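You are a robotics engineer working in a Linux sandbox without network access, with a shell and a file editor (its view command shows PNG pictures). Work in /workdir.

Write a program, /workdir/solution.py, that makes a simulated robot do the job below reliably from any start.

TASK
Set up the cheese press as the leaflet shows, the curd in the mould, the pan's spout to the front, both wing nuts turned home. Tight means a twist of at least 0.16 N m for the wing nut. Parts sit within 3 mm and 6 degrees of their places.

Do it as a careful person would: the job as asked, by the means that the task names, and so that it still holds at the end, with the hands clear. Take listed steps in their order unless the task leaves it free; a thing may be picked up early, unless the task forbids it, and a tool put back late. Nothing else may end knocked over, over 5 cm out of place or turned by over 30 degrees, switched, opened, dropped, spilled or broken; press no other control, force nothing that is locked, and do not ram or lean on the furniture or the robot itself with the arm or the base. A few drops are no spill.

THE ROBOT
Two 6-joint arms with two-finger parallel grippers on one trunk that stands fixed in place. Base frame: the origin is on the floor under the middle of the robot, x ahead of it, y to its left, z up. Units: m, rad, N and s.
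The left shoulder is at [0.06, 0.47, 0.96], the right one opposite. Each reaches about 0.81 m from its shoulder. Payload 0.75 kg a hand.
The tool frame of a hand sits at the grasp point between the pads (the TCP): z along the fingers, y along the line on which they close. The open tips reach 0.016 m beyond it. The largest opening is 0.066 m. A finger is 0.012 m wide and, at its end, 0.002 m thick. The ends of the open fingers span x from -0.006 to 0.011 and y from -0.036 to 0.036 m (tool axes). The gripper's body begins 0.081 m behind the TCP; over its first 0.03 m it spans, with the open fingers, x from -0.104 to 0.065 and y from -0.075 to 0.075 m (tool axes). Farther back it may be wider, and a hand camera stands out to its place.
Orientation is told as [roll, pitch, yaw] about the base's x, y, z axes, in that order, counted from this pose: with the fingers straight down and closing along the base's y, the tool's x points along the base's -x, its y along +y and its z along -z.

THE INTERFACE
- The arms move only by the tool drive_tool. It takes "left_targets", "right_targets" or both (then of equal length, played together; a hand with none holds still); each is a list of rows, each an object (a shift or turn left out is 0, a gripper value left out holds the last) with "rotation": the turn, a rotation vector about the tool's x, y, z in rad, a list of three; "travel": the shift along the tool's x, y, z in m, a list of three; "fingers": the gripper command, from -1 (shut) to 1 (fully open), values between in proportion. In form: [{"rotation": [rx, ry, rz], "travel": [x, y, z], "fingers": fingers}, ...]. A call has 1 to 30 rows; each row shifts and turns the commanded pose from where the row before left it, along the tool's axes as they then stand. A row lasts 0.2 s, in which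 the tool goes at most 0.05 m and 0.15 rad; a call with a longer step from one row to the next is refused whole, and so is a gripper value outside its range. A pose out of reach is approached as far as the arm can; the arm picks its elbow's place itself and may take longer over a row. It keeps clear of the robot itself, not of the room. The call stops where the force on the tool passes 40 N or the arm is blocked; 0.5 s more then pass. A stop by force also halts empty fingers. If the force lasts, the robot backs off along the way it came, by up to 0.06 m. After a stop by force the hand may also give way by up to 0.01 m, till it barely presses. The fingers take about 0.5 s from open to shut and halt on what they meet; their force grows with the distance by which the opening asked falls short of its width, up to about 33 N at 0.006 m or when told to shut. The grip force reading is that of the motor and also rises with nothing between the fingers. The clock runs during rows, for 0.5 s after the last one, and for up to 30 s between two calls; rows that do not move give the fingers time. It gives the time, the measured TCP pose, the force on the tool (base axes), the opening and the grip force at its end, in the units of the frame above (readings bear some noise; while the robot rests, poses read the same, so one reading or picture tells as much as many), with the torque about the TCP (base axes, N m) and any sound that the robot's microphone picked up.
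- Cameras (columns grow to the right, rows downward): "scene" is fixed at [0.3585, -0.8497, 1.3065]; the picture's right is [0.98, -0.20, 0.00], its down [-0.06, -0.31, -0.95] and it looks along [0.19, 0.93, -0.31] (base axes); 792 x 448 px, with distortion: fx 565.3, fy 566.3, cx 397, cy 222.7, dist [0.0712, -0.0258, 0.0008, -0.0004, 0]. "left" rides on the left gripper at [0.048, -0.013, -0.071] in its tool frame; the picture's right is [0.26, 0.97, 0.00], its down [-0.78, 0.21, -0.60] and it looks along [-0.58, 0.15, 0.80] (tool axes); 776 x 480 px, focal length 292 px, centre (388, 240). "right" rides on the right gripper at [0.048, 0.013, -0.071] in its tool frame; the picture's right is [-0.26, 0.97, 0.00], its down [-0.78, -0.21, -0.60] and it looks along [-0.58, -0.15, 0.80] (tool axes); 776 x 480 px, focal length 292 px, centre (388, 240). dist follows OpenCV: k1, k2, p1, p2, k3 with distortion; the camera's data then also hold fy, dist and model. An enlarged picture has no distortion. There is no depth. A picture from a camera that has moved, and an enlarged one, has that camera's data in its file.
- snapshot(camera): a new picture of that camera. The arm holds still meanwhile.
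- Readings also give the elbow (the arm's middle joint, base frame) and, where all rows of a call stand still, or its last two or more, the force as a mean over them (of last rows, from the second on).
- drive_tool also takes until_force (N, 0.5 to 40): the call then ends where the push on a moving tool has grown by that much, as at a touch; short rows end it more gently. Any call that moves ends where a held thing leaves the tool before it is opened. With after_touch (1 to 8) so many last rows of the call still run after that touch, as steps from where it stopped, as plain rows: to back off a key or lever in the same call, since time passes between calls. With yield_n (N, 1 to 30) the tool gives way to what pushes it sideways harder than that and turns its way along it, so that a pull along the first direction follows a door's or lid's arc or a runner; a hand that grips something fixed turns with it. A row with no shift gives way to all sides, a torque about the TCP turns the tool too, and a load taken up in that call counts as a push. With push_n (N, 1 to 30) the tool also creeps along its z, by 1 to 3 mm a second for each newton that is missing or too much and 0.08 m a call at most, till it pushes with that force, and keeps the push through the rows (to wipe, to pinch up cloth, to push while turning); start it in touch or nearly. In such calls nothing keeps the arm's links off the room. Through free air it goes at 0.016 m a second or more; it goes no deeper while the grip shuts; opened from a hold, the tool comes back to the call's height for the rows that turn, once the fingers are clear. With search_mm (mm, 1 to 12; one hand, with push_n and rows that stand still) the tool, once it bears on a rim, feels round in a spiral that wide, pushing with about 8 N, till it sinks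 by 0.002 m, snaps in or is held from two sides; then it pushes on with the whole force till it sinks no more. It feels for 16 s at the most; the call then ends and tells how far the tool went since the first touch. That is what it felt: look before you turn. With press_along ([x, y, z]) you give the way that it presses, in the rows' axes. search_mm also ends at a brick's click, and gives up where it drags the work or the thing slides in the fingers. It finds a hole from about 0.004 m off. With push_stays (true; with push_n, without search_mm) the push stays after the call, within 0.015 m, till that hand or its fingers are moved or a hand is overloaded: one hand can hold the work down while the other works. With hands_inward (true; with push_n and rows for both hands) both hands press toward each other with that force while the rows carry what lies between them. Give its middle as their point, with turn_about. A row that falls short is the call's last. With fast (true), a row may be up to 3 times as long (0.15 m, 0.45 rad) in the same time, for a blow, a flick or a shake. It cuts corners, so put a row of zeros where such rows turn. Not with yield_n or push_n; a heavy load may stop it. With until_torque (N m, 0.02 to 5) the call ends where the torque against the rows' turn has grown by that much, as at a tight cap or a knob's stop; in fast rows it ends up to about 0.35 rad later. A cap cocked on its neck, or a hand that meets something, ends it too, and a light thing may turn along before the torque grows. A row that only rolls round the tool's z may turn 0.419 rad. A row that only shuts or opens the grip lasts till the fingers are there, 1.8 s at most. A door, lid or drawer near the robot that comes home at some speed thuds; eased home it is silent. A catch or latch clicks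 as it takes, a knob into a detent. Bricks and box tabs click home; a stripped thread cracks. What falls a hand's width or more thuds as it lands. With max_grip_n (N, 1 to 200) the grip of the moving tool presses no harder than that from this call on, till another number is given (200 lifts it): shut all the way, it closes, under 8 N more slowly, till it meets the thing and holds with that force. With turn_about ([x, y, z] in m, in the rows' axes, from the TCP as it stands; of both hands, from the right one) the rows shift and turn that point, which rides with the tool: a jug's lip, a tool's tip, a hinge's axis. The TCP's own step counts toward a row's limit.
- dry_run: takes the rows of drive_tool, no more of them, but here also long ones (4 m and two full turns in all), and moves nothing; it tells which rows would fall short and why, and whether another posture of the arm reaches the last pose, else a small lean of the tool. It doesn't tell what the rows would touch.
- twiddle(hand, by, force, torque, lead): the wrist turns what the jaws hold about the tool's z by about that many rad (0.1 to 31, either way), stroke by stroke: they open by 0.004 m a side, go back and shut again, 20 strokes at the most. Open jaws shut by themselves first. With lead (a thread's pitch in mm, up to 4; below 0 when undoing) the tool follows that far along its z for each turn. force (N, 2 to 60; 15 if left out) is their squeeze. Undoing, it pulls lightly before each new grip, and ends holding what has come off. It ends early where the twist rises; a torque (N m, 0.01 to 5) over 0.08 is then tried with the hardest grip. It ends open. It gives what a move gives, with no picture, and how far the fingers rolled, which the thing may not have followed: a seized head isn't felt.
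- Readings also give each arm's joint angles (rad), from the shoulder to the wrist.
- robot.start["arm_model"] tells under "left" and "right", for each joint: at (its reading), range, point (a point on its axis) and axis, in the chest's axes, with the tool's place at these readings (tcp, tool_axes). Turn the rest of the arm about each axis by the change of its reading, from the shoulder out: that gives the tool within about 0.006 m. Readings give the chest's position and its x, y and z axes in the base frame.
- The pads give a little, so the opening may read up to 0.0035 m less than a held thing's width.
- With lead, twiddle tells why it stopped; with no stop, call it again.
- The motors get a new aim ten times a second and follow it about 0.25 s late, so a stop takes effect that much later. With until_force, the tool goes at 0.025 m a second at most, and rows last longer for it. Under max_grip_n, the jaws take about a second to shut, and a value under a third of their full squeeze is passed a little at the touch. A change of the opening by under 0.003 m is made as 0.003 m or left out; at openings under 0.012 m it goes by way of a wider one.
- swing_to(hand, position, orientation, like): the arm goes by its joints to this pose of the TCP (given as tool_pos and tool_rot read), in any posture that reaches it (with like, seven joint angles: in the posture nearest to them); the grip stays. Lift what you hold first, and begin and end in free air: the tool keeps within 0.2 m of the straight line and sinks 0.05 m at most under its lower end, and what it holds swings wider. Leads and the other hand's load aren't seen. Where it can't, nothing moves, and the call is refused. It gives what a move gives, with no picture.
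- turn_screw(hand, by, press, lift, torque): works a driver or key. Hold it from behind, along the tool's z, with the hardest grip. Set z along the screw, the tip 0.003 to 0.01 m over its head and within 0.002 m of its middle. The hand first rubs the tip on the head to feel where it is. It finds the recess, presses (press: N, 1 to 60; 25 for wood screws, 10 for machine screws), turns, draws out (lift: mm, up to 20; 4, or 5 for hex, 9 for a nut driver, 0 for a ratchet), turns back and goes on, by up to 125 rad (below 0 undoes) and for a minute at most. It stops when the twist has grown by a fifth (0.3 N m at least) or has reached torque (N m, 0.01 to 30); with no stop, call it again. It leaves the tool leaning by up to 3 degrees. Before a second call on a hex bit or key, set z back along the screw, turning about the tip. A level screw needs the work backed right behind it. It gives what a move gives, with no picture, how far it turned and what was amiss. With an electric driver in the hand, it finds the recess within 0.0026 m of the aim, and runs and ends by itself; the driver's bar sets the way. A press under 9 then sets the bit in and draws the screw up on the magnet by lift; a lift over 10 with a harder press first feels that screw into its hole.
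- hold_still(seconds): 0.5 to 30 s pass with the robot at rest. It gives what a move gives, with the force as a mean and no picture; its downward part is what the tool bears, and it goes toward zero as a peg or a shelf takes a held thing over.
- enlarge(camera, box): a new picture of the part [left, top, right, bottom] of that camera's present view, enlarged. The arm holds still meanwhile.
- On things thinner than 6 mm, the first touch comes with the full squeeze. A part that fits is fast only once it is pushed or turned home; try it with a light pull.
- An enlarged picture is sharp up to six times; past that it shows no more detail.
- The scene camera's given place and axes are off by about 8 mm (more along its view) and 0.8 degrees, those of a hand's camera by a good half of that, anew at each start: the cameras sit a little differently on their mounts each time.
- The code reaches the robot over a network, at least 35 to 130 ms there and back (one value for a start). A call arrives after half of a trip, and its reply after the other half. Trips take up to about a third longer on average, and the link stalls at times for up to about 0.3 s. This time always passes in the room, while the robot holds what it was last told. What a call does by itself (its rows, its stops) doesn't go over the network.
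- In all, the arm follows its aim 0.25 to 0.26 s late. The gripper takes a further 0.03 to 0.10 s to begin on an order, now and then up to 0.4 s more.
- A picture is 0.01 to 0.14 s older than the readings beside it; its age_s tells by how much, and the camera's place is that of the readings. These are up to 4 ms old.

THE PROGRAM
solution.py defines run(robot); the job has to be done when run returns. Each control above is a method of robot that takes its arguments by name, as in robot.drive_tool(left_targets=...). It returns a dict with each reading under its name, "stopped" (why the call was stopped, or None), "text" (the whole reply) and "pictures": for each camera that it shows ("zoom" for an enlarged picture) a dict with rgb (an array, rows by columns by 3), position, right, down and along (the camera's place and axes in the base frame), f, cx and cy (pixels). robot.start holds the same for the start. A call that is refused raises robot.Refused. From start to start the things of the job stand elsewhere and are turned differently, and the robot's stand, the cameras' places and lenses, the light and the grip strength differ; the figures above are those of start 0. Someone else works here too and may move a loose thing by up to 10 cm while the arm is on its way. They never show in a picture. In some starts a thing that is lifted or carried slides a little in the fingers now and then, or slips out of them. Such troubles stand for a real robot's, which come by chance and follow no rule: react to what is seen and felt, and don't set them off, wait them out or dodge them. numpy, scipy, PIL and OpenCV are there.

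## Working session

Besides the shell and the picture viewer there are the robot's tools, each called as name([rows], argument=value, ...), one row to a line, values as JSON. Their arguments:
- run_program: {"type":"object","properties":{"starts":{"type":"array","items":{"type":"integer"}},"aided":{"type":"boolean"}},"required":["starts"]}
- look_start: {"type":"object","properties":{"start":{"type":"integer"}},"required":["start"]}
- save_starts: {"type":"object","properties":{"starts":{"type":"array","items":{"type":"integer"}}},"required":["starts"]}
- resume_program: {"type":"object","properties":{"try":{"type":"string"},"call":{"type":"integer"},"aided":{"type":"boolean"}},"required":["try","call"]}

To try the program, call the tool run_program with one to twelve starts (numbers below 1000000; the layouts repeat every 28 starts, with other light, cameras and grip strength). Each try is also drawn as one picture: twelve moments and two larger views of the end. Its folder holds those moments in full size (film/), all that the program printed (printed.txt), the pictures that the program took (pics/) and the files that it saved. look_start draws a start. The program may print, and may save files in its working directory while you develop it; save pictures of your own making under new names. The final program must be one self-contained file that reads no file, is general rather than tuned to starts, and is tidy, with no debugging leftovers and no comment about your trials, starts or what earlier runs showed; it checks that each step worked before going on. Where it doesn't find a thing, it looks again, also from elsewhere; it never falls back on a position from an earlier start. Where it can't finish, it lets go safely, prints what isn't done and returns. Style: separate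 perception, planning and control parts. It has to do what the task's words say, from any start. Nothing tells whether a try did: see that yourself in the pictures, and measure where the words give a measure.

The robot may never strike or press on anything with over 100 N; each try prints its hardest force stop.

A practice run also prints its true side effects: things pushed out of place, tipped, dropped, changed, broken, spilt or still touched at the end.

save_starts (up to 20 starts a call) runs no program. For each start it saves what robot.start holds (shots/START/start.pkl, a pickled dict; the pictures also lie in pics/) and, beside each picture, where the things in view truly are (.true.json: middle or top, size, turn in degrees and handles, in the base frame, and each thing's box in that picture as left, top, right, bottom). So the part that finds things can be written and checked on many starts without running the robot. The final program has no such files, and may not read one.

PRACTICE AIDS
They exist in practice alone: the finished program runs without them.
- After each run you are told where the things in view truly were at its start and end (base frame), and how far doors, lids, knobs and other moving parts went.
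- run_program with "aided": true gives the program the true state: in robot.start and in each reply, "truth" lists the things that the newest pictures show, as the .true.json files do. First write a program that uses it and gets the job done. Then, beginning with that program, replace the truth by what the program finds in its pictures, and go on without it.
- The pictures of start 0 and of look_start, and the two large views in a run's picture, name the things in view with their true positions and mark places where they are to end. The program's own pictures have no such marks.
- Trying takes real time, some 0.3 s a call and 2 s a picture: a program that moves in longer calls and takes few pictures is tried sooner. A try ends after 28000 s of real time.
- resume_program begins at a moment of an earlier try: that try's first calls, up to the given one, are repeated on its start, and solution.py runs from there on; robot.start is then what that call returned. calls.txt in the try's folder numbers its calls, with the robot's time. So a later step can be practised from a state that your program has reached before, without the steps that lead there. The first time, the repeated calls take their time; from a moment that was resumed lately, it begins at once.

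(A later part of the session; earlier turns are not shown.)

```bash
cd /workdir && cat src/f_world.py
```

```text
# ---- What is known of the workplace ------------------------------------------------------

@dataclass(eq=False)
class Thing:
    kind: Kind
    pose: np.ndarray

    @property
    def body(self):
        return self.kind.shape, self.pose

    @property
    def centre(self):
        return carry(self.pose, self.kind.shape.centre)

    @property
    def corners(self):
        return carry(self.pose, self.kind.shape.corners)

    def distance(self, points):
        return self.kind.shape.distance(carry(invert(self.pose), points))


@dataclass
class Load:
    """A held thing: its pose in the tool frame and its width there; its pose when it last slid, and how well it was seen."""
    thing: Thing
    pose: np.ndarray
    width: float
    anchor: np.ndarray = None
    support: float = 0.5


class World:
    """The counter, the things on it and the backdrop: the leaflet and whatever else stands behind the work."""
    BACKDROP_SLOPE = 0.4

    def __init__(self, height):
        self.height, self.things, self.fixtures = height, [], []
        self.seated = {}
        self.front, self.side = None, None
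        self.chart, self.backdrop = None, None

    def all(self, kind):
        return [thing for thing in self.things if thing.kind is kind]

    @property
    def base(self):
        return self.all(BASE)[0]

    @property
    def press(self):
        return [self.base, *self.seated.values()]

    def part(self, kind):
        return next(part for part in self.press if part.kind is kind)

    def move_press(self, pose):
        """Takes the parts that are seated along with the base."""
        move = pose @ invert(self.base.pose)
        for part in self.press:
            part.pose = move @ part.pose

    def with_pose(self, thing, pose):
        """A copy in which one thing stands elsewhere."""
        world = copy.copy(self)
        world.things = [Thing(other.kind, pose) if other is thing else other for other in self.things]
        return world

    def bodies(self, without=()):
        return [thing.body for thing in self.things if thing not in without] + self.fixtures

    def ground(self, points):
        """The height of the counter, board, rest or plinth under points."""
        points = np.atleast_2d(points)
        floors = [board.body for board in self.all(BOARD)] + [(PLINTH, base.pose) for base in self.all(BASE)]
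        heights = np.full(len(points), self.height)
        for shape, pose in floors + [body for body in self.fixtures if body[0] is RESTS]:
            top = shape.corners[:, 2].max()
            probes = carry(invert(pose), points) * [1, 1, 0] + (top - MM) * Z
            heights = np.where(shape.distance(probes) < 0, np.maximum(heights, self.height + top), heights)
        return heights

    def room_behind(self, points):
        """How far points are from the backdrop."""
        if self.backdrop is None:
            return np.ones(len(points))
        sheared = points[:, :2] - np.outer(points[:, 2] - self.height, [self.BACKDROP_SLOPE, 0])
        return map_coordinates(self.backdrop, self.chart.pixel(sheared).T[::-1], order=0, mode="nearest")

    def has_room_for(self, thing):
        """Whether a thing could be there: near the boards, before the backdrop and in no other thing."""
        centre = thing.centre[None]
        for other in self.things:
            solid = {BOARD: None, BASE: PLINTH}.get(other.kind, other.kind.shape.hull)
            if solid and Placed(solid, other.pose).distance(centre)[0] < (-5 if other.kind is BASE else 6) * MM:
                return False
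        if self.backdrop is None:
            return centre[0, 0] < 0.7
        return (self.room_behind(centre)[0] > -0.05 and centre[0, 0] > self.front - 0.02
                and min(board.distance(centre)[0] for board in self.all(BOARD)) < 0.22)

    def chart_counter(self, survey):
        """Finds the counter's edges, which are a little beyond the boards, and the backdrop."""
        self.chart, dark = survey.chart, survey.share("dark", 0)
        spots = np.dstack([self.chart.spots, np.full(self.chart.spots.shape[:2], self.height + 5 * MM)])
        x, y = spots[:, 0, 0], spots[0, :, 1]
        near, self.side = np.min([board.corners[:, :2].min(0) for board in self.all(BOARD)], 0)
        beyond = (np.median(dark[:, abs(y) < 0.3], axis=1) < 0.5) & (x < near - 0.01)
        self.front = np.clip(x[beyond].max(initial=0), near - 0.045, near - 0.012)
        known = np.min([thing.distance(spots.reshape(-1, 3)) for thing in self.things], 0).reshape(dark.shape) < 8 * MM
        behind = np.outer(x > min(board.centre[0] for board in self.all(BOARD)) + 0.135, y > self.side - 0.07)
        foreign = cv2.morphologyEx(np.uint8((dark < 0.25) & behind & ~known), cv2.MORPH_OPEN, np.ones((15, 15)))
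        foreign = cv2.morphologyEx(np.maximum.accumulate(foreign, 0), cv2.MORPH_CLOSE, np.ones((1, 41)))
        self.backdrop = (distance_transform_edt(1 - foreign) - distance_transform_edt(foreign)) * self.chart.cell

    def chart_fixtures(self, survey):
        """One of the boards carries two rests and two stakes."""
        wood = survey.share("wood", 20 * MM)
        marks = np.array([solid.corners.mean(0) for solid in STAKES.solids + RESTS.solids])
        marks = np.r_[marks[:2], marks[2:] + 16 * MM * X, marks[2:] - 16 * MM * X]
        poses = [board.pose @ turn(Z, angle) for board in self.all(BOARD) for angle in (0, math.pi)]
        pose = max(poses, key=lambda pose: np.median(map_coordinates(wood, survey.chart.pixel(carry(pose, marks)).T[::-1])))
        self.fixtures = [(RESTS, pose), (STAKES, pose)]


SURE, DOUBTFUL = 0.48, 0.25


def measure_afresh(world, shots, kind, pose):
    """Fits a thing from a rough guess; returns it with the share of its edges that were found."""
    shape, centre = kind.shape, carry(pose, kind.shape.centre)
    ground = world.ground(centre)[0]
    pose = shift((ground - world.height) * Z) @ pose
    views, others = best_views(shots, np.array([*centre[:2], ground + 0.01]), 5), world.bodies(world.all(BOARD))
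    propped = world.ground(carry(pose, shape.corners * 1.1)).max() > ground and kind not in (BASE, BOARD)
    tilt = 10 * DEG if propped or slant(pose) > 1 else 1 * DEG
    reach = np.clip(shape.radius / 4, 6 * MM, 12 * MM)
    spread = np.r_[reach / 2, reach / 2, 4 * MM if propped else 1 * MM, tilt, tilt, 10 * DEG]
    pose, support = fit_pose(views, shape, pose, spread, [reach, reach / 2, 3 * MM], others=others)
    if kind.period == 2 * math.pi:
        pose = max(pose @ turn(Z, circle(40)), key=lambda turned: edge_support(views, shape, turned, others))
    pose, support = fit_pose(views, shape, pose, spread / 2, np.array([4, 2, 1.5]) * MM, others=others)
    shown, whole = (sum(len(visible_edges(view, shape, pose, hiding)[0]) for view in views) for hiding in (others, ()))
    return Thing(kind, pose), support * min(1, len(views) / 2, 1.5 * shown / max(whole, 1))


def search(world, survey, kind, near=None):
    """Things of a kind that are not yet known, with their support: first the sure ones, then the doubtful."""
    doubtful = []
    for _, pose in sorted(survey.guesses(kind), key=lambda guess: -guess[0]):
        guess = Thing(kind, pose)
        if world.has_room_for(guess) and (near is None or norm(guess.centre[:2] - near[:2]) < 0.2):
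            thing, support = measure_afresh(world, survey.shots, kind, pose)
            if support > SURE and world.has_room_for(thing):
                yield thing, support
            else:
                doubtful.append((thing, support))
            if len(doubtful) > 0.6 / kind.shape.radius:
                break
    for thing, support in sorted(doubtful, key=lambda find: -find[1])[:4]:
        if support > DOUBTFUL and world.has_room_for(thing):
            yield thing, support


# ---- Keeping track of things ---------------------------------------------------------------

SEEN, FAINT = 0.3, 0.22


def doubt(across, upward, tilt, spin):
    """How far a pose may be off, from millimetres and degrees."""
    return np.array([across * MM, across * MM, upward * MM, tilt * DEG, tilt * DEG, spin * DEG])


def narrowing(reach):
    """Search widths that halve down to a millimetre."""
    return [*reach * MM / 2.0 ** np.arange(math.ceil(math.log2(reach))), MM]


def measure_thing(world, shots, thing, spread, reach):
    """Corrects the pose of a thing from pictures; false if they do not show it there.

    The pan's heading hangs on its shiny spout alone, so it is left to measure_heading.
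    """
    others = world.bodies([thing, *world.all(BOARD), *[shot.arm.load.thing for shot in shots if shot.arm.load]])
    middle = shift(carry(thing.pose, thing.kind.shape.centre * Z))
    spread = spread * [1, 1, 1, 1, 1, thing.kind is not PAN]
    pose, support = seek_pose(shots, *thing.body, spread, narrowing(reach), middle, others)
    if support > SEEN:
        thing.pose = pose
    return support > SEEN


def measure_heading(shots, thing, others, span):
    """Turns a round thing about its axis until its spout, tab or wings lie where the pictures show them."""
    feature = Shape(*thing.kind.shape.solids[1:])
    turned = thing.pose @ turn(Z, np.linspace(-span, span, 73))
    scores = [edge_support(shots, feature, pose, [(thing.kind.shape, pose), *others]) for pose in turned]
    thing.pose = turned[np.convolve(scores, [1, 2, 1], "same").argmax()]


def measure_press(world, shots, spread, reach, pivot=None):
    """Corrects the pose of the base with all that is seated on it; false if the pictures do not show it there."""
    whole = Shape(*[Placed(part.kind.shape, invert(world.base.pose) @ part.pose) for part in world.press])
    others = world.bodies([*world.press, *world.all(BOARD), *[shot.arm.load.thing for shot in shots if shot.arm.load]])
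    pose, support = seek_pose(shots, whole, world.base.pose, spread, narrowing(reach), pivot, others)
    if support > SEEN:
        world.move_press(levelled(pose))
    return support > SEEN


def measure_nut(world, shot, nut):
    """Corrects the place of the press at one rod, and the height and heading of the nut on it."""
    if not measure_press(world, [shot], doubt(1.5, 1, 0, 0), 4):
        return False
    measure_heading([shot], nut, [], 90 * DEG)
    return measure_thing(world, [shot], nut, doubt(0.1, 0.7, 0, 3), 2)


def measure_load(shot, load):
    """Corrects the pose of a thing in the fingers; false if it is not seen."""
    shape, views, pivot = load.thing.kind.shape, [shot.in_hand()], shift(FINGER_TIP - 4 * MM * Z)
    scale, guess = np.repeat([MM, DEG], 3), load.pose if load.anchor is None else load.anchor
    pose, support = fit_pose(views, shape, guess, scale * [2, 1, 2, 2, 4, 2], narrowing(3), pivot)
    slid = load.anchor is None
    if support < max(SEEN, 0.9 * load.support):
        other = seek_pose(views, shape, load.pose, scale * [5, 1, 5, 3, 10, 3], narrowing(10), pivot)
        if other[1] > support + 0.05:
            (pose, support), slid = other, True
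    if support > FAINT:
        load.pose, load.anchor, load.support = pose, pose if slid else guess, support
    return support > FAINT


def lettering(shot, base, side):
    """How much busier the middle of a long side of the plinth is than its ends."""
    x, z = np.meshgrid(np.arange(-100, 100, 0.4), np.arange(9, 18, 0.4))
    points = carry(base.pose, np.stack([x, np.full_like(x, side * 80), z], -1) * MM)
    strip = shot.colours(shot.project(points)[0]).mean((0, 2))
    busy = abs(np.log(strip / np.convolve(strip, np.ones(15) / 15, "same")))
    return np.median(busy[abs(x[0]) < 48]) / np.median(busy[(abs(x[0]) > 60) & (abs(x[0]) < 95)])
```

```bash
cd /workdir && cat src/n_skills.py
```

```text
# ---- Skills -----------------------------------------------------------------------------

class Lost(Trouble):
    """A thing is not where it was thought to be."""

    def __init__(self, thing):
        super().__init__(f"the {thing.kind.name} was lost from sight")
        self.thing = thing


class Worker:
    """Both arms and what they know."""

    LOOKOUTS = np.array([[0.29, 0.34, 0.75, 0.74, 1.63, 1.43], [0.7, -0.11, 1.35, 0.41, 1.23, 2.07],
                         [-0.31, 0.15, 1.0, 0.23, 1.41, 2.77], [-0.34, -0.53, 1.69, 0.67, 1.55, 1.22],
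                         [0.75, -0.15, 1.2, 0, 1.95, 0], [1.14, -0.03, 1.29, -0.7, 1.4, -2.69],
                         [0.77, 0.13, 1.08, -0.45, 1.31, -2.56], [0.22, 0.3, 0.82, -0.93, 1.91, -2.85]])

    def __init__(self, robot):
        self.arms = [Arm(robot, "right"), Arm(robot, "left")]
        self.world, self.lost = None, []

    # Getting about

    def room(self, arm=None):
        """What is in the way of an arm: all but its own load, and a hand that offers it something."""
        hands = [(hand_shape(other.opening), other.tool) for other in self.arms if other is not arm and other.load]
        return Room(self.world, self.arms, [arm.load.thing] if arm and arm.load else [], hands)

    def go(self, arm, goal):
        if np.isnan(goal).any():
            raise Trouble(f"the {arm.side} arm does not reach there")
        if abs(arm.q - goal).max() > 0.03:
            arm.go(plan_path(self.room(arm), arm, goal))

    def travel(self, arm, goal, opening=None):
        """Clears the other arm away and goes to a posture, with the fingers as narrow as may be."""
        for other in self.arms:
            if other is not arm and not other.load:
                self.go(other, PARKED * other.mirror)
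        if opening and opening < arm.opening - 3 * MM:
            if self.room(arm).crowding(arm, arm.q, travel_probe(opening)) > 1:
                self.go(arm, PARKED * arm.mirror)
            arm.open(opening)
        self.go(arm, goal)
        if opening and opening > arm.opening + 3 * MM:
            arm.open(opening)

    def look_at(self, points, direction, distance):
        arm, posture = plan_view(self.room(), self.arms, points, unit(direction), distance)
        self.travel(arm, posture, FULL_OPENING)
        return arm.close_up(points)

    # Finding things

    def look_round(self):
        """Pictures of the whole workplace from high above it."""
        shots = []
        for arm in self.arms:
            for posture in self.LOOKOUTS * arm.mirror:
                if self.world:
                    self.travel(arm, posture, FULL_OPENING)
                else:
                    arm.go([posture])
                shots.append(arm.snapshot())
            arm.go([PARKED * arm.mirror])
        return shots

    def look_over(self, point):
        """Pictures of the surroundings of a point from three sides."""
        ring = [*point[:2], self.world.height + 0.04] + 0.1 * turn(Z, circle(8))[:, :3, 0]
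        return [self.look_at(ring, np.array(direction), 0.24) for direction in ([-0.6, 0, 1], [0, -0.5, 1], [0, 0.5, 1])]

    def find(self, kind, survey, near=None):
        """Adds one more thing of a kind to the world; a doubtful find gets a close look."""
        for thing, support in search(self.world, survey, kind, near):
            if support < SURE and self.world.backdrop is not None:
                shots = [self.look_at(thing.corners, np.array([-0.4, side, 1]), 0.14) for side in (-0.4, 0.4)]
                thing.pose, support = fit_pose(shots, *thing.body, doubt(5, 2, 5, 10), narrowing(8), others=self.world.bodies())
            if support > SEEN + 0.05:
                thing.pose = levelled(thing.pose) if kind in (BASE, BOARD) else thing.pose
                self.world.things.append(thing)
                return thing
        return None

    def get_to_know(self):
        """Calibrates the arms and finds all things."""
        for arm in self.arms:
            arm.swing(np.r_[arm.q[0], arm.q[1] - 0.3, arm.q[2:4], 1.9, arm.q[5]])
        shots = self.look_round()
        for arm in self.arms:
            calibrate_camera(arm, [shot for shot in shots if shot.arm is arm])
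        for shot in shots:
            shot.calibrate()
        height, _ = calibrate_joints(self.arms, shots)
        self.world, survey = World(height), Survey(shots, height)
        for kind in (BOARD, BOARD, BASE):
            if not self.find(kind, survey):
                raise Trouble(f"no {kind.name} to be seen")
        self.world.chart_fixtures(survey)
        self.world.chart_counter(survey)
        for kind in (GRID, FOLLOWER, PAN, CURD, BAR, MOULD, NUT, NUT, PUSHER, WASHER, WASHER, SPRING, SPRING):
            if not self.find(kind, survey) and not self.find(kind, Survey(self.look_round(), height)):
                raise Trouble(f"no {kind.name} to be seen")
        self.world.chart_counter(survey)

    def find_again(self, thing):
        """Looks for a thing near its last place, then everywhere."""
        world = self.world
        for near in (thing.centre, None):
            survey = Survey(self.look_round() if near is None else self.look_over(near), world.height)
            known, world.things = world.things, [other for other in world.things if other is not thing]
            try:
                found = self.find(thing.kind, survey, near)
            finally:
                world.things = known
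            if found and thing.kind is BASE:
                world.move_press(found.pose @ turn(Z, math.pi * (found.pose[:3, 0] @ thing.pose[:3, 0] < 0)))
            elif found:
                thing.pose = found.pose
            if found:
                return
        raise Trouble(f"the {thing.kind.name} is nowhere to be seen")

    def find_front(self):
        """Turns the base's frame so that its lettered side is toward -y."""
        base, scores = self.world.base, {}
        for side in sorted((-1, 1), key=lambda side: side * base.pose[0, 1]):
            face = carry(base.pose, [(x, side * 0.081, 0.014) for x in np.linspace(-0.1, 0.1, 9)])
            shot = self.look_at(np.r_[face, face + 0.03 * Z], side * base.pose[:3, 1] + 0.8 * Z, 0.2)
            if not measure_press(self.world, [shot], doubt(4, 1, 0, 2), 8):
                raise Lost(base)
            scores[side] = lettering(shot, base, side)
            if not 2.5 < scores[side] < 8:
                break
        side = max(scores, key=scores.get)
        if (side > 0) == (scores[side] > 2.5):
            base.pose = base.pose @ turn(Z, math.pi)

    # Taking and putting down

    def grasp(self, thing, visit):
        """Grips a thing, unless it lies so differently that the plan has to be made anew."""
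        arm, grip, planned = visit.arm, visit.grip, thing.corners
        squared = HOME if visit.spot.giver else invert(thing.pose) @ visit.spot.pose

        def tool(back=0.0):
            return thing.pose @ squared @ grip.tool @ shift(-back * Z)

        self.travel(arm, arm.posture(tool(APPROACH)), grip.opening)
        if not measure_thing(self.world, [arm.close_up(thing.corners, 1.6)], thing, doubt(4, 1.5, 4, 8), 10):
            raise Lost(thing)
        if norm(thing.corners - planned, axis=1).max() > 0.012:
            return False
        arm.glide(tool(0.018))
        if not measure_thing(self.world, [arm.close_up(thing.corners)], thing, doubt(1, 0.7, 2, 3), 3):
            raise Lost(thing)
        arm.settle(tool(), 1.2 * MM)
        arm.shut(CURD_GRIP if thing.kind is CURD else 200)
        if not arm.grips(grip.width):
            self.let_go(arm, grip.opening)
            raise Lost(thing)
        held = invert(arm.tool) @ thing.pose @ squared
        arm.load = Load(thing, shift(-carry(held, place_of(grip.tool))[1] * Y) @ held, grip.width)
        return True

    def take(self, thing, visit):
        arm = visit.arm
        if self.grasp(thing, visit):
            for giver in self.arms:
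                if giver.load and giver is not arm:
                    self.let_go(giver, giver.load.width + FINGER_PLAY)
                    self.go(giver, PARKED * giver.mirror)
            arm.glide(shift(visit.spot.rise * Z) @ arm.tool)
            self.check_load(arm)

    def check_load(self, arm, also=()):
        """Measures how the held thing sits in the fingers, in a picture that also shows some other points.

        The squeezed curd is out of shape, so it is only felt.
        """
        load, shape = arm.load, arm.load.thing.kind.shape
        shot = arm.close_up(np.array([*carry(arm.tool @ load.pose, shape.corners), *also]))
        seen = arm.grips(load.width) and (load.thing.kind is CURD or measure_load(shot, load))
        load.thing.pose = arm.tool @ load.pose
        if not seen:
            raise Lost(load.thing)
        shot.blockers.append(load.thing.body)
        return shot

    def let_go(self, arm, opening):
        arm.open(opening)
        arm.glide(arm.tool @ shift(-APPROACH * Z))

    def put_down(self, visit):
        arm, load = visit.arm, visit.arm.load
        thing, pose = load.thing, visit.spot.pose @ visit.grip.tool @ load.pose
        self.travel(arm, arm.posture(shift(visit.spot.rise * Z) @ pose @ invert(load.pose)))
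        if thing not in self.lost:
            self.check_load(arm)
        arm.settle(shift(6 * MM * Z) @ pose @ invert(load.pose), 1.5 * MM)
        arm.glide(shift(-0.5 * MM * Z) @ pose @ invert(load.pose), 0.03)
        thing.pose = pose
        self.let_go(arm, visit.grip.opening)
        if not measure_thing(self.world, [arm.close_up(thing.corners, 1.6)], thing, doubt(3, 1, 4, 6), 8):
            raise Lost(thing)

    def hand_over(self, giving, taking):
        giver = giving.arm
        self.travel(giver, giver.posture(giving.spot.pose @ giving.grip.tool))
        self.check_load(giver)
        self.take(giver.load.thing, taking)

    def bring(self, thing, goals, rise=0.03):
        """Takes a thing, by way of other places if need be; returns the visit that puts it at a goal."""
        for _ in range(12):
            visits = plan_transfer(self.world, self.arms, thing, goals, rise)
            if not visits[0].arm.load:
                self.take(thing, visits[0])
            elif visits[0].spot.final:
                return visits[0]
            elif visits[0].spot.giver:
                self.hand_over(*visits[:2])
            else:
                self.put_down(visits[0])
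                rise = 0.03
        raise Trouble(f"the {thing.kind.name} could not be taken")

    def set_aside(self, thing, keep_out=()):
        spots = stagings(self.world, thing, keep_out)
        self.put_down(self.bring(thing, [Spot(spot.pose, cost=spot.cost, final=True) for spot in spots[:300]]))

    # Moving the base

    def drag(self, pull):
        arm, world = pull.arm, self.world
        self.travel(arm, arm.posture(world.base.pose @ pull.grip @ shift(-APPROACH * Z)), ROD_OPENING)
        if not measure_press(world, [arm.snapshot()], doubt(4, 1, 0, 2), 8):
            raise Lost(world.base)
        arm.settle(world.base.pose @ pull.grip, 1.5 * MM)
        arm.shut()
        start = arm.tool
        arm.glide(shift(pull.travel + DRAG_LAG * unit(pull.travel)) @ start, 0.04)
        arm.relax()
        world.move_press(dragged(world.base.pose, pull.rod, (place_of(arm.tool) - place_of(start))[None] * [1, 1, 0])[0, -1])
        self.let_go(arm, ROD_OPENING)
        if not measure_press(world, [arm.snapshot()], doubt(4, 1, 0, 5), 14):
            raise Lost(world.base)

    def place_base(self):
        """Clears the way and slides the base to where the arms can work on it."""
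        world = self.world
        for _ in range(3):
            goal = plan_workplace(world, self.arms)
            if misplacement(world.base.pose, goal) < 0.012:
                return
            way = swept_by_base(world.base.pose, goal)
            for thing in world.things:
                if thing.kind not in (BASE, BOARD) and min(Placed(*body).distance(thing.corners).min() for body in way) < 0:
                    self.set_aside(thing, way)
            for _ in range(12):
                if misplacement(world.base.pose, goal) < 0.012:
                    return
                pull = plan_pull(world, self.arms, goal)
                if not pull:
                    break
                self.drag(pull)

    # Seating a part

    def sight_seat(self, step, shots):
        """Measures the press from all pictures that show it, then the guide's place across the last view."""
        world, marks = self.world, step.landmarks(self.world)
        shots = [shot for shot in shots if shot.shows(marks).mean() > 0.3]
        if shots and not measure_press(world, shots, doubt(1.5, 0.7, 0, 0.8), 6 if len(shots) < 3 else 3):
            raise Lost(world.base)
        if shots and step.guide is not BASE:
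            measure_thing(world, shots[-2:], world.part(step.guide), doubt(0.7, 0.5, 0, 0), 2)
        elif shots and step.x:
            along = marks[0] - shots[-1].eye
            measure_press(world, shots[-1:], np.array([0, 1, 0.7, 0, 0, 0]) * MM, 2,
                          shift(marks[0]) @ turn(Z, math.atan2(along[1], along[0])))

    def insert(self, step, visit):
        """Lines the held part up with its guide, lowers it and lets it go."""
        arm, world = visit.arm, self.world
        load, shape = arm.load, step.kind.shape
        spot = invert(step.place(world)) @ visit.spot.pose @ visit.grip.tool @ load.pose
        release = place_of(invert(step.place(world)) @ visit.spot.pose)[2]
        entry = (step.entry - step.height) * MM

        def wanted(height):
            return step.place(world) @ shift((height - release) * Z) @ spot

        def tool_at(height):
            return wanted(height) @ invert(load.pose)

        def off_by(height):
            return load.thing.corners - carry(wanted(height), shape.corners)

        def line_up(aside):
            for _ in range(3):
                arm.settle(shift(aside) @ tool_at(entry + 4 * MM))
                self.sight_seat(step, [*shots, self.check_load(arm, step.landmarks(world))])
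                if norm((off_by(entry) - aside).mean(0)[:2]) < 0.9 * MM:
                    break

        def sinks(height, aside, speed):
            arm.glide(shift(aside) @ tool_at(height if height > MM else -0.5 * MM), speed)
            self.check_load(arm)
            proud = off_by(height)[:, 2]
            return (proud.max() if step.kind is BAR else proud.mean()) < 5 * MM

        shots = []
        for posture in plan_sightings(self.room(arm), arm, tool_at(entry + 0.016), step.landmarks(world)):
            self.travel(arm, posture)
            shots.append(self.check_load(arm, step.landmarks(world)))
            self.sight_seat(step, shots)
        if norm(carry(visit.grip.tool @ load.pose, shape.centre) - shape.centre) > 5 * MM:
            raise Trouble(f"the {step.kind.name} has slid in the fingers")
        self.travel(arm, arm.posture(tool_at(entry + 0.016)))
        trial = entry - 10 * MM if entry - release > 16 * MM else release
        for attempt, bearing in enumerate(CHANCE.uniform(0, 2 * math.pi) + 2 * math.pi / 3 * np.arange(5)):
            aside = 1.5 * MM * turn(Z, bearing)[:3, 0] * (attempt > 1)
            line_up(aside)
            if sinks(trial, aside, 0.02) and (trial == release or sinks(release, 0 * aside, 0.04)):
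                break
            arm.glide(tool_at(entry + 8 * MM), 0.04)
        else:
            arm.glide(tool_at(entry + 0.016))
            raise Trouble(f"the {step.kind.name} does not go in")
        load.thing.pose = wanted(0)
        self.let_go(arm, visit.grip.opening)
        self.check_seat(step, load.thing, arm.close_up(load.thing.corners, 1.5))

    def check_seat(self, step, thing, shot):
        seat = thing.pose
        if not measure_thing(self.world, [shot], thing, doubt(2, 1.5, 2, 3), 5):
            raise Lost(thing)
        off = difference(seat, thing.pose)
        if norm(off[:2]) > (8 if thing.kind is CURD else 4) * MM or abs(off[2]) > 4.5 * MM or norm(off[3:5]) > 5 * DEG:
            raise Trouble(f"the {step.kind.name} does not sit right")
        thing.pose = seat @ nudge(off * [1, 1, 0, 0, 0, 1])
        self.world.seated[step] = thing

    def look_into_press(self, part):
        """Measures the press and one of its parts from above."""
        world = self.world
        top = part.corners * [1, 1, 0] + max(other.corners[:, 2].max() for other in world.press[1:]) * Z
        shot = self.look_at(np.r_[top, carry(world.base.pose, PLINTH.corners * [0.7, 0.7, 0] + 0.028 * Z)], Z, 0.24)
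        if not measure_press(world, [shot], doubt(2, 0.7, 0, 1), 6):
            raise Lost(world.base)
        measure_thing(world, [shot], part, doubt(2, 0, 0, 0), 5)
        return shot

    def slide(self, part, move, overshoot=0 * Z):
        """Grips a seated part and moves it on its seat."""
        visit = plan_transfer(self.world, self.arms, part, [Spot(move @ part.pose, 0, final=True)], 0)[0]
        arm, before = visit.arm, part.pose
        if self.grasp(part, visit):
            goal = move @ before @ invert(visit.spot.pose) @ arm.tool
            arm.glide(shift(overshoot) @ goal, 0.02)
            arm.settle(goal)
            self.let_go(arm, visit.grip.opening)
            part.pose = move @ before

    def align(self, step):
        """Sees to it that the pan or the grid lies in the middle, with its spout or tab as on the leaflet."""
        world, part = self.world, self.world.seated[step]
        for _ in range(4):
            shot = self.look_into_press(part)
            measure_heading([shot], part, world.bodies([part]), 27 * DEG)
            seat = world.base.pose @ step.seat
            off = difference(seat, part.pose)
            if norm(off[:2]) < 2.3 * MM and abs(off[5]) < 3.5 * DEG:
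                return
            self.slide(part, seat @ invert(seat @ nudge(off * [1, 1, 0, 0, 0, 1])))
        del world.seated[step]
        raise Trouble(f"the {step.kind.name} does not sit right")

    def centre_curd(self):
        """Pushes the curd to the middle with the mould, which has a little play."""
        world = self.world
        curd, mould = world.part(CURD), world.part(MOULD)
        for _ in range(3):
            measure_thing(world, [self.look_into_press(curd)], mould, doubt(1, 0, 0, 0), 3)
            off = (place_of(curd.pose) - [place_of(world.base.pose), place_of(mould.pose)]) * [1, 1, 0]
            if norm(off, axis=1).max() < 2.2 * MM:
                return
            self.slide(mould, shift(off[1] - off[0]), -6 * MM * unit(off.sum(0)))
            curd.pose = shift(-0.6 * off[0]) @ curd.pose

    def fit(self, step):
        world, seat = self.world, step.place(self.world)
        if step not in world.seated:
            thing = min((thing for thing in world.all(step.kind) if thing not in world.press),
                        key=lambda thing: norm(thing.centre - place_of(seat)) - any(
                            arm.load and arm.load.thing is thing for arm in self.arms))
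            above = place_of(seat)[2] + (step.entry + 16 - step.height) * MM - thing.corners[:, 2].min()
            on_guide = norm((thing.centre - carry(seat, step.kind.shape.centre))[:2]) < 0.02
            self.insert(step, self.bring(thing, step.goals(seat), max(0.03, above * on_guide)))
        if step.kind in (PAN, GRID):
            self.align(step)
        elif step.kind is CURD:
            self.centre_curd()

    # Turning a nut

    def reach_nut(self, nut):
        """Puts an open hand round a nut; returns the arm, its lean and the bearing at which its strokes end."""
        arm, lean, last = plan_strokes(Room(self.world, self.arms, [nut]), self.arms, nut.pose)

        def tool():
            return stroke_tools(place_of(nut.pose) + WING_HEIGHT * Z, last + 45 * DEG, lean)

        self.travel(arm, arm.posture(tool() @ shift(-APPROACH * Z)), STROKE_OPENING)
        if not measure_press(self.world, [arm.snapshot()], doubt(3, 1, 0, 2), 8):
            raise Lost(self.world.base)
        arm.glide(tool())
        self.watch_nut(arm, nut)
        return arm, lean, last

    def watch_nut(self, arm, nut):
        """Measures a nut on its rod; returns how far it lags behind the turns that it was given."""
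        expected = heading(nut.pose)
        if not measure_nut(self.world, arm.close_up(nut.corners, 2), nut):
            raise Lost(self.world.base)
        return wrap(heading(nut.pose) - expected, math.pi)

    def face_nut(self, arm, nut, lean, last):
        """Swings the open hand round a nut to where the next stroke begins."""
        point, first, _ = nut_grip(nut.pose, last)
        now = first + wrap(heading(arm.tool, 1) - math.pi / 2 - first)
        arm.follow([arm.posture(stroke_tools(point, np.linspace(now, first, 12)[1:], lean))], 0.2, rest=1)

    def stroke(self, arm, nut, lean, last, squeeze, most=math.pi, **options):
        """Grips a nut by its hub or by its wing tips, turns it clockwise and lets it go."""
        point, first, width = nut_grip(nut.pose, last)
        sweep = min(first - last, most)
        arm.settle(stroke_tools(point, first, lean), 1.2 * MM)
        arm.shut(squeeze)
        if not arm.grips(width):
            arm.open(STROKE_OPENING)
            raise Trouble("the nut was not gripped")
        arm.follow([arm.posture(stroke_tools(point, np.linspace(first, first - sweep, 12)[1:], lean))], 0.1, rest=2, **options)
        nut.pose = nut.pose @ turn(Z, -sweep) @ shift(-PITCH * sweep / (2 * math.pi) * Z)
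        arm.open(STROKE_OPENING)

    # Mishaps

    def recover(self):
        """Gets the hands free and finds what was lost."""
        for arm in self.arms:
            if arm.load and not arm.grips(arm.load.width):
                self.lost += [arm.load.thing] * (arm.load.thing not in self.lost)
                arm.open(arm.load.width + FINGER_PLAY)
            elif arm.load and self.lost:
                self.set_aside(arm.load.thing)
        while self.lost:
            self.find_again(self.lost[-1])
            self.lost.pop()

    def persist(self, task, *arguments):
        """Does a task; after a mishap it sorts things out and tries again, as long as there is hope."""
        patience = 12
        while True:
            try:
                self.recover()
                return task(*arguments)
            except Trouble as trouble:
                if isinstance(trouble, Lost) and trouble.thing not in self.lost:
                    self.lost.append(trouble.thing)
                patience -= 2 if isinstance(trouble, (Lost, Stopped)) else 3
                if patience <= 0:
                    raise
```

```bash
cd /workdir && cat src/m_control.py src/h_press.py
```

```text
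# ======================================================================================
# CONTROL
# ======================================================================================

class Stopped(Trouble):
    """The robot ended a move early."""


class Arm:
    """One arm with its calibration. Postures are true joint angles: readings plus offsets."""

    FRICTION = np.array([2.8, 2.2, 7.8, 0.8, 2.0, 1.8]) * 1e-3
    FRICTION_BY_LOAD = np.array([0, 0.67, 0, 0.3, 0.7, 0])
    FINGERS_DOWN = turn(Y, math.pi)

    def __init__(self, robot, side):
        self.robot, self.side = robot, side
        self.mirror = np.array([-1, 1, 1, -1, 1, -1] if side == "left" else [1] * 6)
        self.shoulder = np.array(robot.start["chest position"]) + [0.06, -0.47 * self.mirror[0], 0]
        self.offsets, self.mount = np.zeros(6), CAMERA_MOUNT[side]
        self.trim, self.load = np.zeros(6), None
        self.note(robot.start)
        self.aim, self.aim_is_known = self.reading, False

    def note(self, reply):
        tool = shift(reply[f"{self.side}_tool_pos"]) @ self.FINGERS_DOWN
        tool[:3, :3] = Rotation.from_euler("xyz", reply[f"{self.side}_tool_rot"]).as_matrix() @ tool[:3, :3]
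        coarse = np.delete(reply[f"{self.side}_joint angles"], 2) * self.mirror
        fine = joint_angles(self.shoulder, tool)
        self.reading = fine if np.all(abs(fine - coarse) < 0.01) else coarse
        self.opening = reply[f"{self.side}_width"]
        self.force = np.array(reply[f"{self.side}_force"])
        self.moment = np.array(reply[f"{self.side}_moment"])

    @property
    def q(self):
        return self.reading + self.offsets

    @property
    def tool(self):
        return tool_pose(self.shoulder, self.q)

    def posture(self, tool):
        return joint_angles(self.shoulder, tool)

    def sag(self, q):
        """How far gravity pulls each joint from its aim."""
        upper, fore, wrist, tool = link_poses(self.shoulder, q)
        hand, arm = tool[..., :3, 2], fore[..., :3, 2]
        levers = [0 * hand, 2.5 * hand + 8.3 * arm + 15.3 * upper[..., :3, :3] @ unit(UPPER_ARM),
                  1.1 * hand + 8.7 * arm, 9.8 * hand, 3.8 * hand, -1.7 * tool[..., :3, 0]]
        axes = [0 * hand, upper[..., :3, 1], upper[..., :3, 1], arm, wrist[..., :3, 1], hand]
        return 1e-3 * np.stack([(np.cross(lever, -Z) * axis).sum(-1) for lever, axis in zip(levers, axes)], -1)

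    def swing(self, q):
        """An absolute move through free air, after which the motors' aim is known."""
        aim = q - self.offsets - self.sag(q)
        tool = tool_pose(self.shoulder, aim)
        turned = Rotation.from_matrix((tool @ self.FINGERS_DOWN)[:3, :3]).as_euler("xyz")
        self.note(self.robot.swing_to(hand=self.side, position=place_of(tool).tolist(), orientation=turned.tolist(),
                                      like=np.insert(aim * self.mirror, 2, 0).tolist()))
        self.aim, self.aim_is_known = aim, True

    def paced(self, path, speed):
        """Postures along a path, one for each row, easing in and out."""
        tools = tool_pose(self.shoulder, path)
        steps = difference(tools[:-1], tools[1:])
        rows = np.maximum(norm(steps[:, :3], axis=1) / (0.2 * speed), norm(steps[:, 3:], axis=1) / min(0.28, 1.4 * speed))
        rows = np.r_[0, np.cumsum(np.maximum(rows, abs(np.diff(path, axis=0)).max(1) / 0.3) + 1e-9)]
        count = math.ceil(rows[-1]) + (2 if rows[-1] > 1 else 0)
        pace = np.minimum(np.minimum(np.arange(1, count + 1) / 2, np.arange(count, 0, -1) / 3), 1)
        marks = np.cumsum(pace) / pace.sum() * rows[-1]
        return np.stack([np.interp(marks, rows, column) for column in path.T], 1)

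    def aims(self, postures):
        """The aims that take the arm through postures: each joint is led by its sag and its friction."""
        last, way, ways = self.q, np.zeros(6), []
        for q in postures:
            moving = abs(q - last) > 7e-4
            way, last = np.where(moving, np.sign(q - last), way), np.where(moving, q, last)
            ways.append(way)
        sag = self.sag(postures)
        return postures - self.offsets - sag + self.trim + np.array(ways) * (self.FRICTION + self.FRICTION_BY_LOAD * abs(sag))

    def send(self, aims, fingers=None, **options):
        """Plays joint aims as rows; raises Stopped where the robot ends them early."""
        for first in range(0, len(aims), 30):
            chunk = np.concatenate([[self.aim], aims[first:first + 30]])
            tools = tool_pose(self.shoulder, chunk)
            steps = difference(tools[:-1], tools[1:])
            rows = [{"travel": step[:3].tolist(), "rotation": step[3:].tolist()} for step in steps]
            if fingers is not None:
                rows[0]["fingers"] = float(np.clip(2 * fingers / FULL_OPENING - 1, -1, 1))
            if norm(steps[:, :3], axis=1).max() > 0.049 or norm(steps[:, 3:], axis=1).max() > 0.149:
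                options["fast"] = True
            reply = self.robot.drive_tool(**{f"{self.side}_targets": rows}, **options)
            self.note(reply)
            self.aim = chunk[-1]
            if reply["stopped"] or "out of reach" in reply["text"]:
                self.aim, self.aim_is_known = self.reading, False
                raise Stopped(f"the {self.side} arm was stopped: {reply['stopped'] or 'out of reach'}")

    def follow(self, legs, speed, rest=0, **options):
        """Goes along chains of postures, slowing down between them, and rests for some rows."""
        if np.isnan(np.concatenate(legs)).any():
            raise Trouble(f"the {self.side} arm does not reach there")
        starts = [self.q] + [leg[-1] for leg in legs]
        aims = self.aims(np.concatenate([self.paced(np.r_[[start], leg], speed) for start, leg in zip(starts, legs)]))
        self.send(np.concatenate([aims, aims[-1:].repeat(rest, 0)]), **options)

    def go(self, postures, speed=0.26):
        """Goes from posture to posture by even turns of the joints."""
        if not self.aim_is_known:
            self.swing(self.q)
        self.trim = np.zeros(6)
        self.follow([np.linspace(a, b, 12)[1:] for a, b in itertools.pairwise([self.q, *postures])], speed, rest=1)

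    def glide(self, tool, speed=0.08):
        """Moves the tool along a straight line."""
        step = difference(self.tool, tool)
        shares = np.linspace(0, 1, 2 + int(norm(step[:3]) / 0.01 + norm(step[3:]) / 0.05))[1:]
        path = self.posture(self.tool @ nudge(shares[:, None] * step))
        if not abs(np.diff(np.r_[[self.q], path], axis=0)).max() < 0.6:
            raise Trouble(f"the {self.side} arm does not reach there")
        self.follow([path], speed, rest=1)

    def settle(self, tool, tolerance=0.8 * MM):
        """Glides to a pose in free air and makes up for what the arm falls short; its height matters least."""
        for _ in range(4):
            self.glide(tool)
            self.trim += 0.4 * (self.posture(tool) - self.q).clip(-0.008, 0.008)
            if norm((place_of(self.tool) - place_of(tool)) * [1, 1, 0.6]) < tolerance:
                break

    def relax(self):
        """Stops pulling or pushing."""
        self.send((self.reading - self.sag(self.q))[None].repeat(2, 0))

    def open(self, opening):
        self.load = None
        self.send(self.aim[None], opening)

    def shut(self, force=200):
        self.send(self.aim[None], 0, max_grip_n=force)

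    def grips(self, width):
        """Whether the opening is that of a thing so wide, which may give a little."""
        return max(0.25 * MM, 0.85 * width - 4 * MM) < self.opening < width + 5 * MM

    def snapshot(self):
        return Shot(self.robot.snapshot(camera=self.side)["pictures"][self.side], self)

    def close_up(self, points, margin=1.15):
        """An enlarged picture round the given points."""
        pixels = blank_view(self.tool @ self.mount).project(points)[0].clip(0, PICTURE_SIZE)
        size = PICTURE_SIZE * np.clip((np.ptp(pixels, axis=0) / PICTURE_SIZE).max() * margin + 0.04, 1 / 6, 1)
        corner = ((pixels.min(0) + pixels.max(0) - size) / 2).clip(0, PICTURE_SIZE - size)
        window = np.r_[corner, corner + size].round().astype(int).tolist()
        return Shot(self.robot.enlarge(camera=self.side, box=window)["pictures"]["zoom"], self)


# ---- The press: its steps, the strokes that turn a nut, and a place for it within reach ----

@dataclass(eq=False)
class Step:
    """A part's seat on the base, in millimetres: how high it sits, at what height it meets its guide,
    how far above its seat it may be let go, and how far it may be set off the guide's middle."""
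    kind: Kind
    guide: Kind
    x: float
    height: float
    entry: float
    drop: float
    play: float = 0.0

    @property
    def seat(self):
        return shift(np.array([self.x, 0, self.height]) * MM)

    def place(self, world):
        """The seat as it now stands."""
        seat = world.base.pose @ self.seat
        for step, guide in world.seated.items():
            if step.kind is self.guide:
                offset = (place_of(guide.pose) - place_of(seat)) * [1, 1, 0]
                seat = shift(offset * max(0, 1 - self.play * MM / max(norm(offset), 1e-9))) @ seat
        return seat

    def landmarks(self, world):
        """Points of the press that show where the part has to go."""
        if self.height > 150:
            rods = [self.x * MM] if self.x else [-ROD_X, ROD_X]
            return carry(world.base.pose, [(x, 0, ROD_TOP - down) for x in rods for down in (0, 0.01, 0.022)])
        if self.guide is BASE:
            return carry(world.base.pose, [solid.at for solid in (*RODS, *PEGS)])
        ring = along_ring(self.kind.shape.high[0] * 1.15, (self.entry - self.height) * MM * Z, 1)[0]
        return carry(self.place(world), ring)

    def goals(self, seat):
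        yaws = circle(24)[:12] if self.kind is NUT else [0]
        return [Spot(shift(drop * MM * Z) @ seat @ turn(Z, yaw), (self.entry + 16 - self.height - drop) * MM, drop / 15, True)
                for drop in np.arange(0, self.drop + 1, 5) for yaw in yaws]


STEPS = [Step(PAN, BASE, 0, 28, 37.5, 0), Step(GRID, PAN, 0, 31.5, 46, 5, 0.5), Step(MOULD, GRID, 0, 36.5, 46, 0, 1),
         Step(CURD, MOULD, 0, 36.5, 111.5, 45, 1), Step(FOLLOWER, MOULD, 0, 91.5, 111.5, 5),
         Step(PUSHER, FOLLOWER, 0, 101.5, 119.5, 5), Step(BAR, BASE, 0, 151.5, 235, 30),
         *[Step(kind, BASE, x, height, 235, drop) for kind, height, drop in
           ((SPRING, 171.5, 25), (WASHER, 211.5, 10), (NUT, 226, 0)) for x in (-95, 95)]]

BEARINGS = circle(36)
STROKE_SPAN = 11
STROKE_LEANS = np.array([-75, -60, -45, -30, 15, 30, 45, 55, 65, 75, 85]) * DEG
STROKE_OPENING = 0.062
HUB_HEIGHT, WING_HEIGHT, NUT_TRAVEL, PITCH = 10.5 * MM, 18.5 * MM, 9.5 * MM, 1.25 * MM


def stroke_tools(point, bearing, lean):
    """Tool poses with the finger tips at a point of a nut's axis."""
    return shift(point) @ leaning(bearing, lean + 0 * bearing) @ shift(4 * MM * Z - FINGER_TIP)


def nut_grip(pose, last):
    """The point, the bearing and the width at which a nut is gripped for a stroke: by its hub or by its wing tips."""
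    first = last + (heading(pose) - last - 15 * DEG) % (90 * DEG) + 15 * DEG
    by_hub = abs(wrap(first - heading(pose), math.pi)) < 45 * DEG
    return place_of(pose) + (HUB_HEIGHT if by_hub else WING_HEIGHT) * Z, first, (18 if by_hub else 46) * MM


def stroke_strains(arm, seats, room=None):
    """The strain of strokes at each lean and each bearing at which they may end."""
    def postures_at(height):
        points = place_of(seats)[..., None, None, :] + height * Z
        return arm.posture(stroke_tools(points, BEARINGS, STROKE_LEANS[:, None]))

    postures = postures_at(WING_HEIGHT)
    costs = strain(postures)
    if room and np.isfinite(costs).any():
        lowest = postures_at(HUB_HEIGHT - NUT_TRAVEL)[np.isfinite(costs)]
        costs[np.isfinite(costs)] += ramp(room.crowding(arm, lowest, hand_probe(STROKE_OPENING)), 0.4, 0.9)
    window = (np.arange(len(BEARINGS))[:, None] + np.arange(STROKE_SPAN + 1)) % len(BEARINGS)
    jumps = abs(np.roll(postures, -1, -2) - postures).max(-1)[..., window[:, :-1]].max(-1)
    return np.where(jumps < 0.8, (costs[..., window].max(-1) + costs[..., window].mean(-1)) / 2, np.inf)


def plan_strokes(room, arms, seat):
    """The arm, the lean and the last bearing for the strokes that turn a nut."""
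    costs = np.array([stroke_strains(arm, seat, room) for arm in arms])
    if np.isinf(costs).all():
        raise Trouble("no arm can turn the nut")
    arm, lean, bearing = np.unravel_index(costs.argmin(), costs.shape)
    return arms[arm], STROKE_LEANS[lean], BEARINGS[bearing]


def step_costs(world, arms, step, thing, poses):
    """How hard a step is with the base at each of some poses."""
    model = World(0.0)
    model.things = [Thing(BASE, HOME)] + [Thing(done.kind, done.seat) for done in STEPS[:STEPS.index(step)]]
    room, kind = Room(model, []), step.kind
    goal = max(step.goals(step.seat), key=lambda goal: place_of(goal.pose)[2])
    grips = [grip for grip in grips_for(kind) if grip.tool[2, 2] < -0.45]
    variants = (circle_of(kind) @ np.array([grip.tool for grip in grips])[:, None]).reshape(-1, 4, 4)
    family = np.arange(len(variants)) // len(circle_of(kind))
    chosen = np.random.default_rng(0).permutation(len(variants))[:150 if kind is not GRID else None]
    probe = hand_probe(grips[0].opening)
    chosen = chosen[[(room.distance(carry(goal.pose @ variant, probe.points)) > probe.margins(probe.points)).all()
                     for variant in variants[chosen]]]
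    costs = []
    for arm in arms:
        taking = np.array([visit_strain(arm, Spot(thing.pose), thing.pose @ symmetries(kind) @ grip.tool, world.height).min()
                           for grip in grips])
        taking = np.minimum(taking, LEG_COST * (2 if kind is BAR else 1)) + [grip.cost for grip in grips]
        tools = poses[:, None] @ goal.pose @ variants[chosen]
        costs.append((visit_strain(arm, goal, tools, world.height) + taking[family[chosen]]).min(1))
    return np.min(costs, 0)


def circle_of(kind):
    return turn(Z, circle(12)) if kind is NUT or not kind.period else symmetries(kind)[:round(2 * math.pi / kind.period)]


def base_gap(world, poses, things):
    """How far the plinth stays from the counter's edge, the backdrop and some things."""
    rim = carry(poses, PLINTH_RIM)
    flat = rim.reshape(-1, 3)
    things = [thing for thing in things if norm(thing.centre - place_of(world.base.pose)) < thing.kind.shape.radius + 0.3]
    gaps = [flat[:, 0] - world.front + 0.022, world.room_behind(flat)] + [thing.distance(flat) for thing in things]
    return np.min(gaps, 0).reshape(rim.shape[:-1]).min(-1)


def misplacement(poses, goal):
    """How far poses of the base are from a goal; turns count much, as they are best made while there is room."""
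    ends = np.outer([-0.16, 0.16], X)
    return np.sqrt(np.square(carry(poses, ends) - carry(goal, ends)).sum(-1).mean(-1))


def plan_workplace(world, arms):
    """The pose of the base between the boards at which the steps are easiest, counting the way there."""
    base = world.base
    dx, dy, yaw = combinations(np.arange(-12, 2) * 0.02, np.arange(-5, 6) * 0.02, np.arange(-6, 7) * 15 * DEG)
    poses = shift(place_of(base.pose) + np.stack([dx, dy, 0 * dx], 1)) @ turn(Z, heading(base.pose) + yaw)
    stay = (dx == 0) & (dy == 0) & (yaw == 0)
    poses = poses[stay | (base_gap(world, poses, world.all(BOARD)) > 0.022)]
    way = misplacement(poses, base.pose)
    costs = 2 * (way > 0.005) + 25 * way
    for step in STEPS[-2:]:
        costs += 3 * np.min([stroke_strains(arm, poses @ step.seat).min((1, 2)) for arm in arms], 0).clip(0, 20)
    best = np.argsort(costs)[:300]
    poses, costs = poses[best], costs[best]
    for step in STEPS:
        costs += step_costs(world, arms, step, world.all(step.kind)[-(step.x > 0)], poses).clip(0, 60)
    return poses[costs.argmin()]


def swept_by_base(start, goal):
    """Room that the plinth may need on its way."""
    return [(PLINTH_ROOM, start @ nudge(share * difference(start, goal))) for share in np.linspace(0, 1, 6)]


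DRAG_INERTIA = 0.12 ** 2 + ROD_X ** 2
DRAG_LAG, ROD_OPENING = 6 * MM, 36 * MM


@functools.cache
def rod_grips(rod):
    """Tool poses at the foot of a rod that the hand gets to without touching the base."""
    tools = np.array([grip.tool for z in (55, 70) for grip in pinches(0, 0, z, 7.6, 6, leans=LEANS[abs(LEANS) < 1.4])])
    tools = (shift(rod * X) @ turn(Z, circle(24))[:, None] @ tools).reshape(-1, 4, 4)
    probe, ways = hand_probe(ROD_OPENING), visit_tools(Spot(HOME, 0), tools, 2)[:, :3]
    model = World(0.0)
    model.things = [Thing(BASE, HOME)]
    gaps = Room(model, []).distance(carry(ways, probe.points))
    return tools[(0.7 * gaps > probe.margins(probe.points)).all((1, 2))]


def dragged(pose, rod, travels):
    """The poses through which the base slides when it is pulled by a rod."""
    poses = [np.tile(pose, (len(travels), 1, 1))]
    for _ in range(8):
        point, step = carry(poses[-1], rod * X), travels / 8
        spin = np.cross(point - place_of(poses[-1]), step)[:, 2] / DRAG_INERTIA
        poses.append(shift(point + step) @ turn(Z, spin) @ shift(-point) @ poses[-1])
    return np.stack(poses, 1)


@dataclass
class Pull:
    """An arm's grip on a rod, given in the frame of the base, and the way that it pulls."""
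    arm: "Arm"
    rod: float
    grip: np.ndarray
    travel: np.ndarray


def plan_pull(world, arms, goal):
    """The pull that brings the base nearest to a goal; None if none helps."""
    base, spot, probe = world.base, Spot(world.base.pose, 0), hand_probe(ROD_OPENING)
    others, before = [thing for thing in world.things if thing is not base], Room(world, arms)
    bearing, length = combinations(circle(36), [0.012, 0.02, 0.03, 0.045, 0.06, 0.08, 0.1])
    travels, options = turn(Z, bearing)[:, :3, 0] * length[:, None], []
    for rod in (-ROD_X, ROD_X):
        poses = dragged(base.pose, rod, travels)
        gaps = base_gap(world, poses, others)
        safe = (gaps >= np.minimum(gaps[:, :1], 0.006 + 0.1 * length[:, None]) - MM).all(1)
        options += [(left, rod, travel, end) for left, travel, end in
                    zip(misplacement(poses[safe, -1], goal), travels[safe], poses[safe, -1])]
    for left, rod, travel, end in sorted(options, key=lambda option: option[0])[:60]:
        if left > misplacement(base.pose, goal) - 0.003:
            break
        tools = shift([0 * travel, travel])[:, None] @ base.pose @ rod_grips(rod)
        costs = np.array([visit_strain(arm, spot, tools, world.height).max(0) for arm in arms]) + 30 * rod_grips(rod)[:, 2, 3]
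        after = Room(world.with_pose(base, end), arms)
        for rank in np.argsort(costs, None)[:min(15, np.isfinite(costs).sum())]:
            side, index = np.unravel_index(rank, costs.shape)
            first, last = postures = arms[side].posture(visit_tools(spot, tools[:, index], 2)[:, :3])
            if (np.isfinite(strain_along(postures[:, 2])) and before.crowding(arms[side], first, probe).max() < 0.8
                    and after.crowding(arms[side], last, probe).max() < 0.8):
                return Pull(arms[side], rod, rod_grips(rod)[index], travel)
    return None
```

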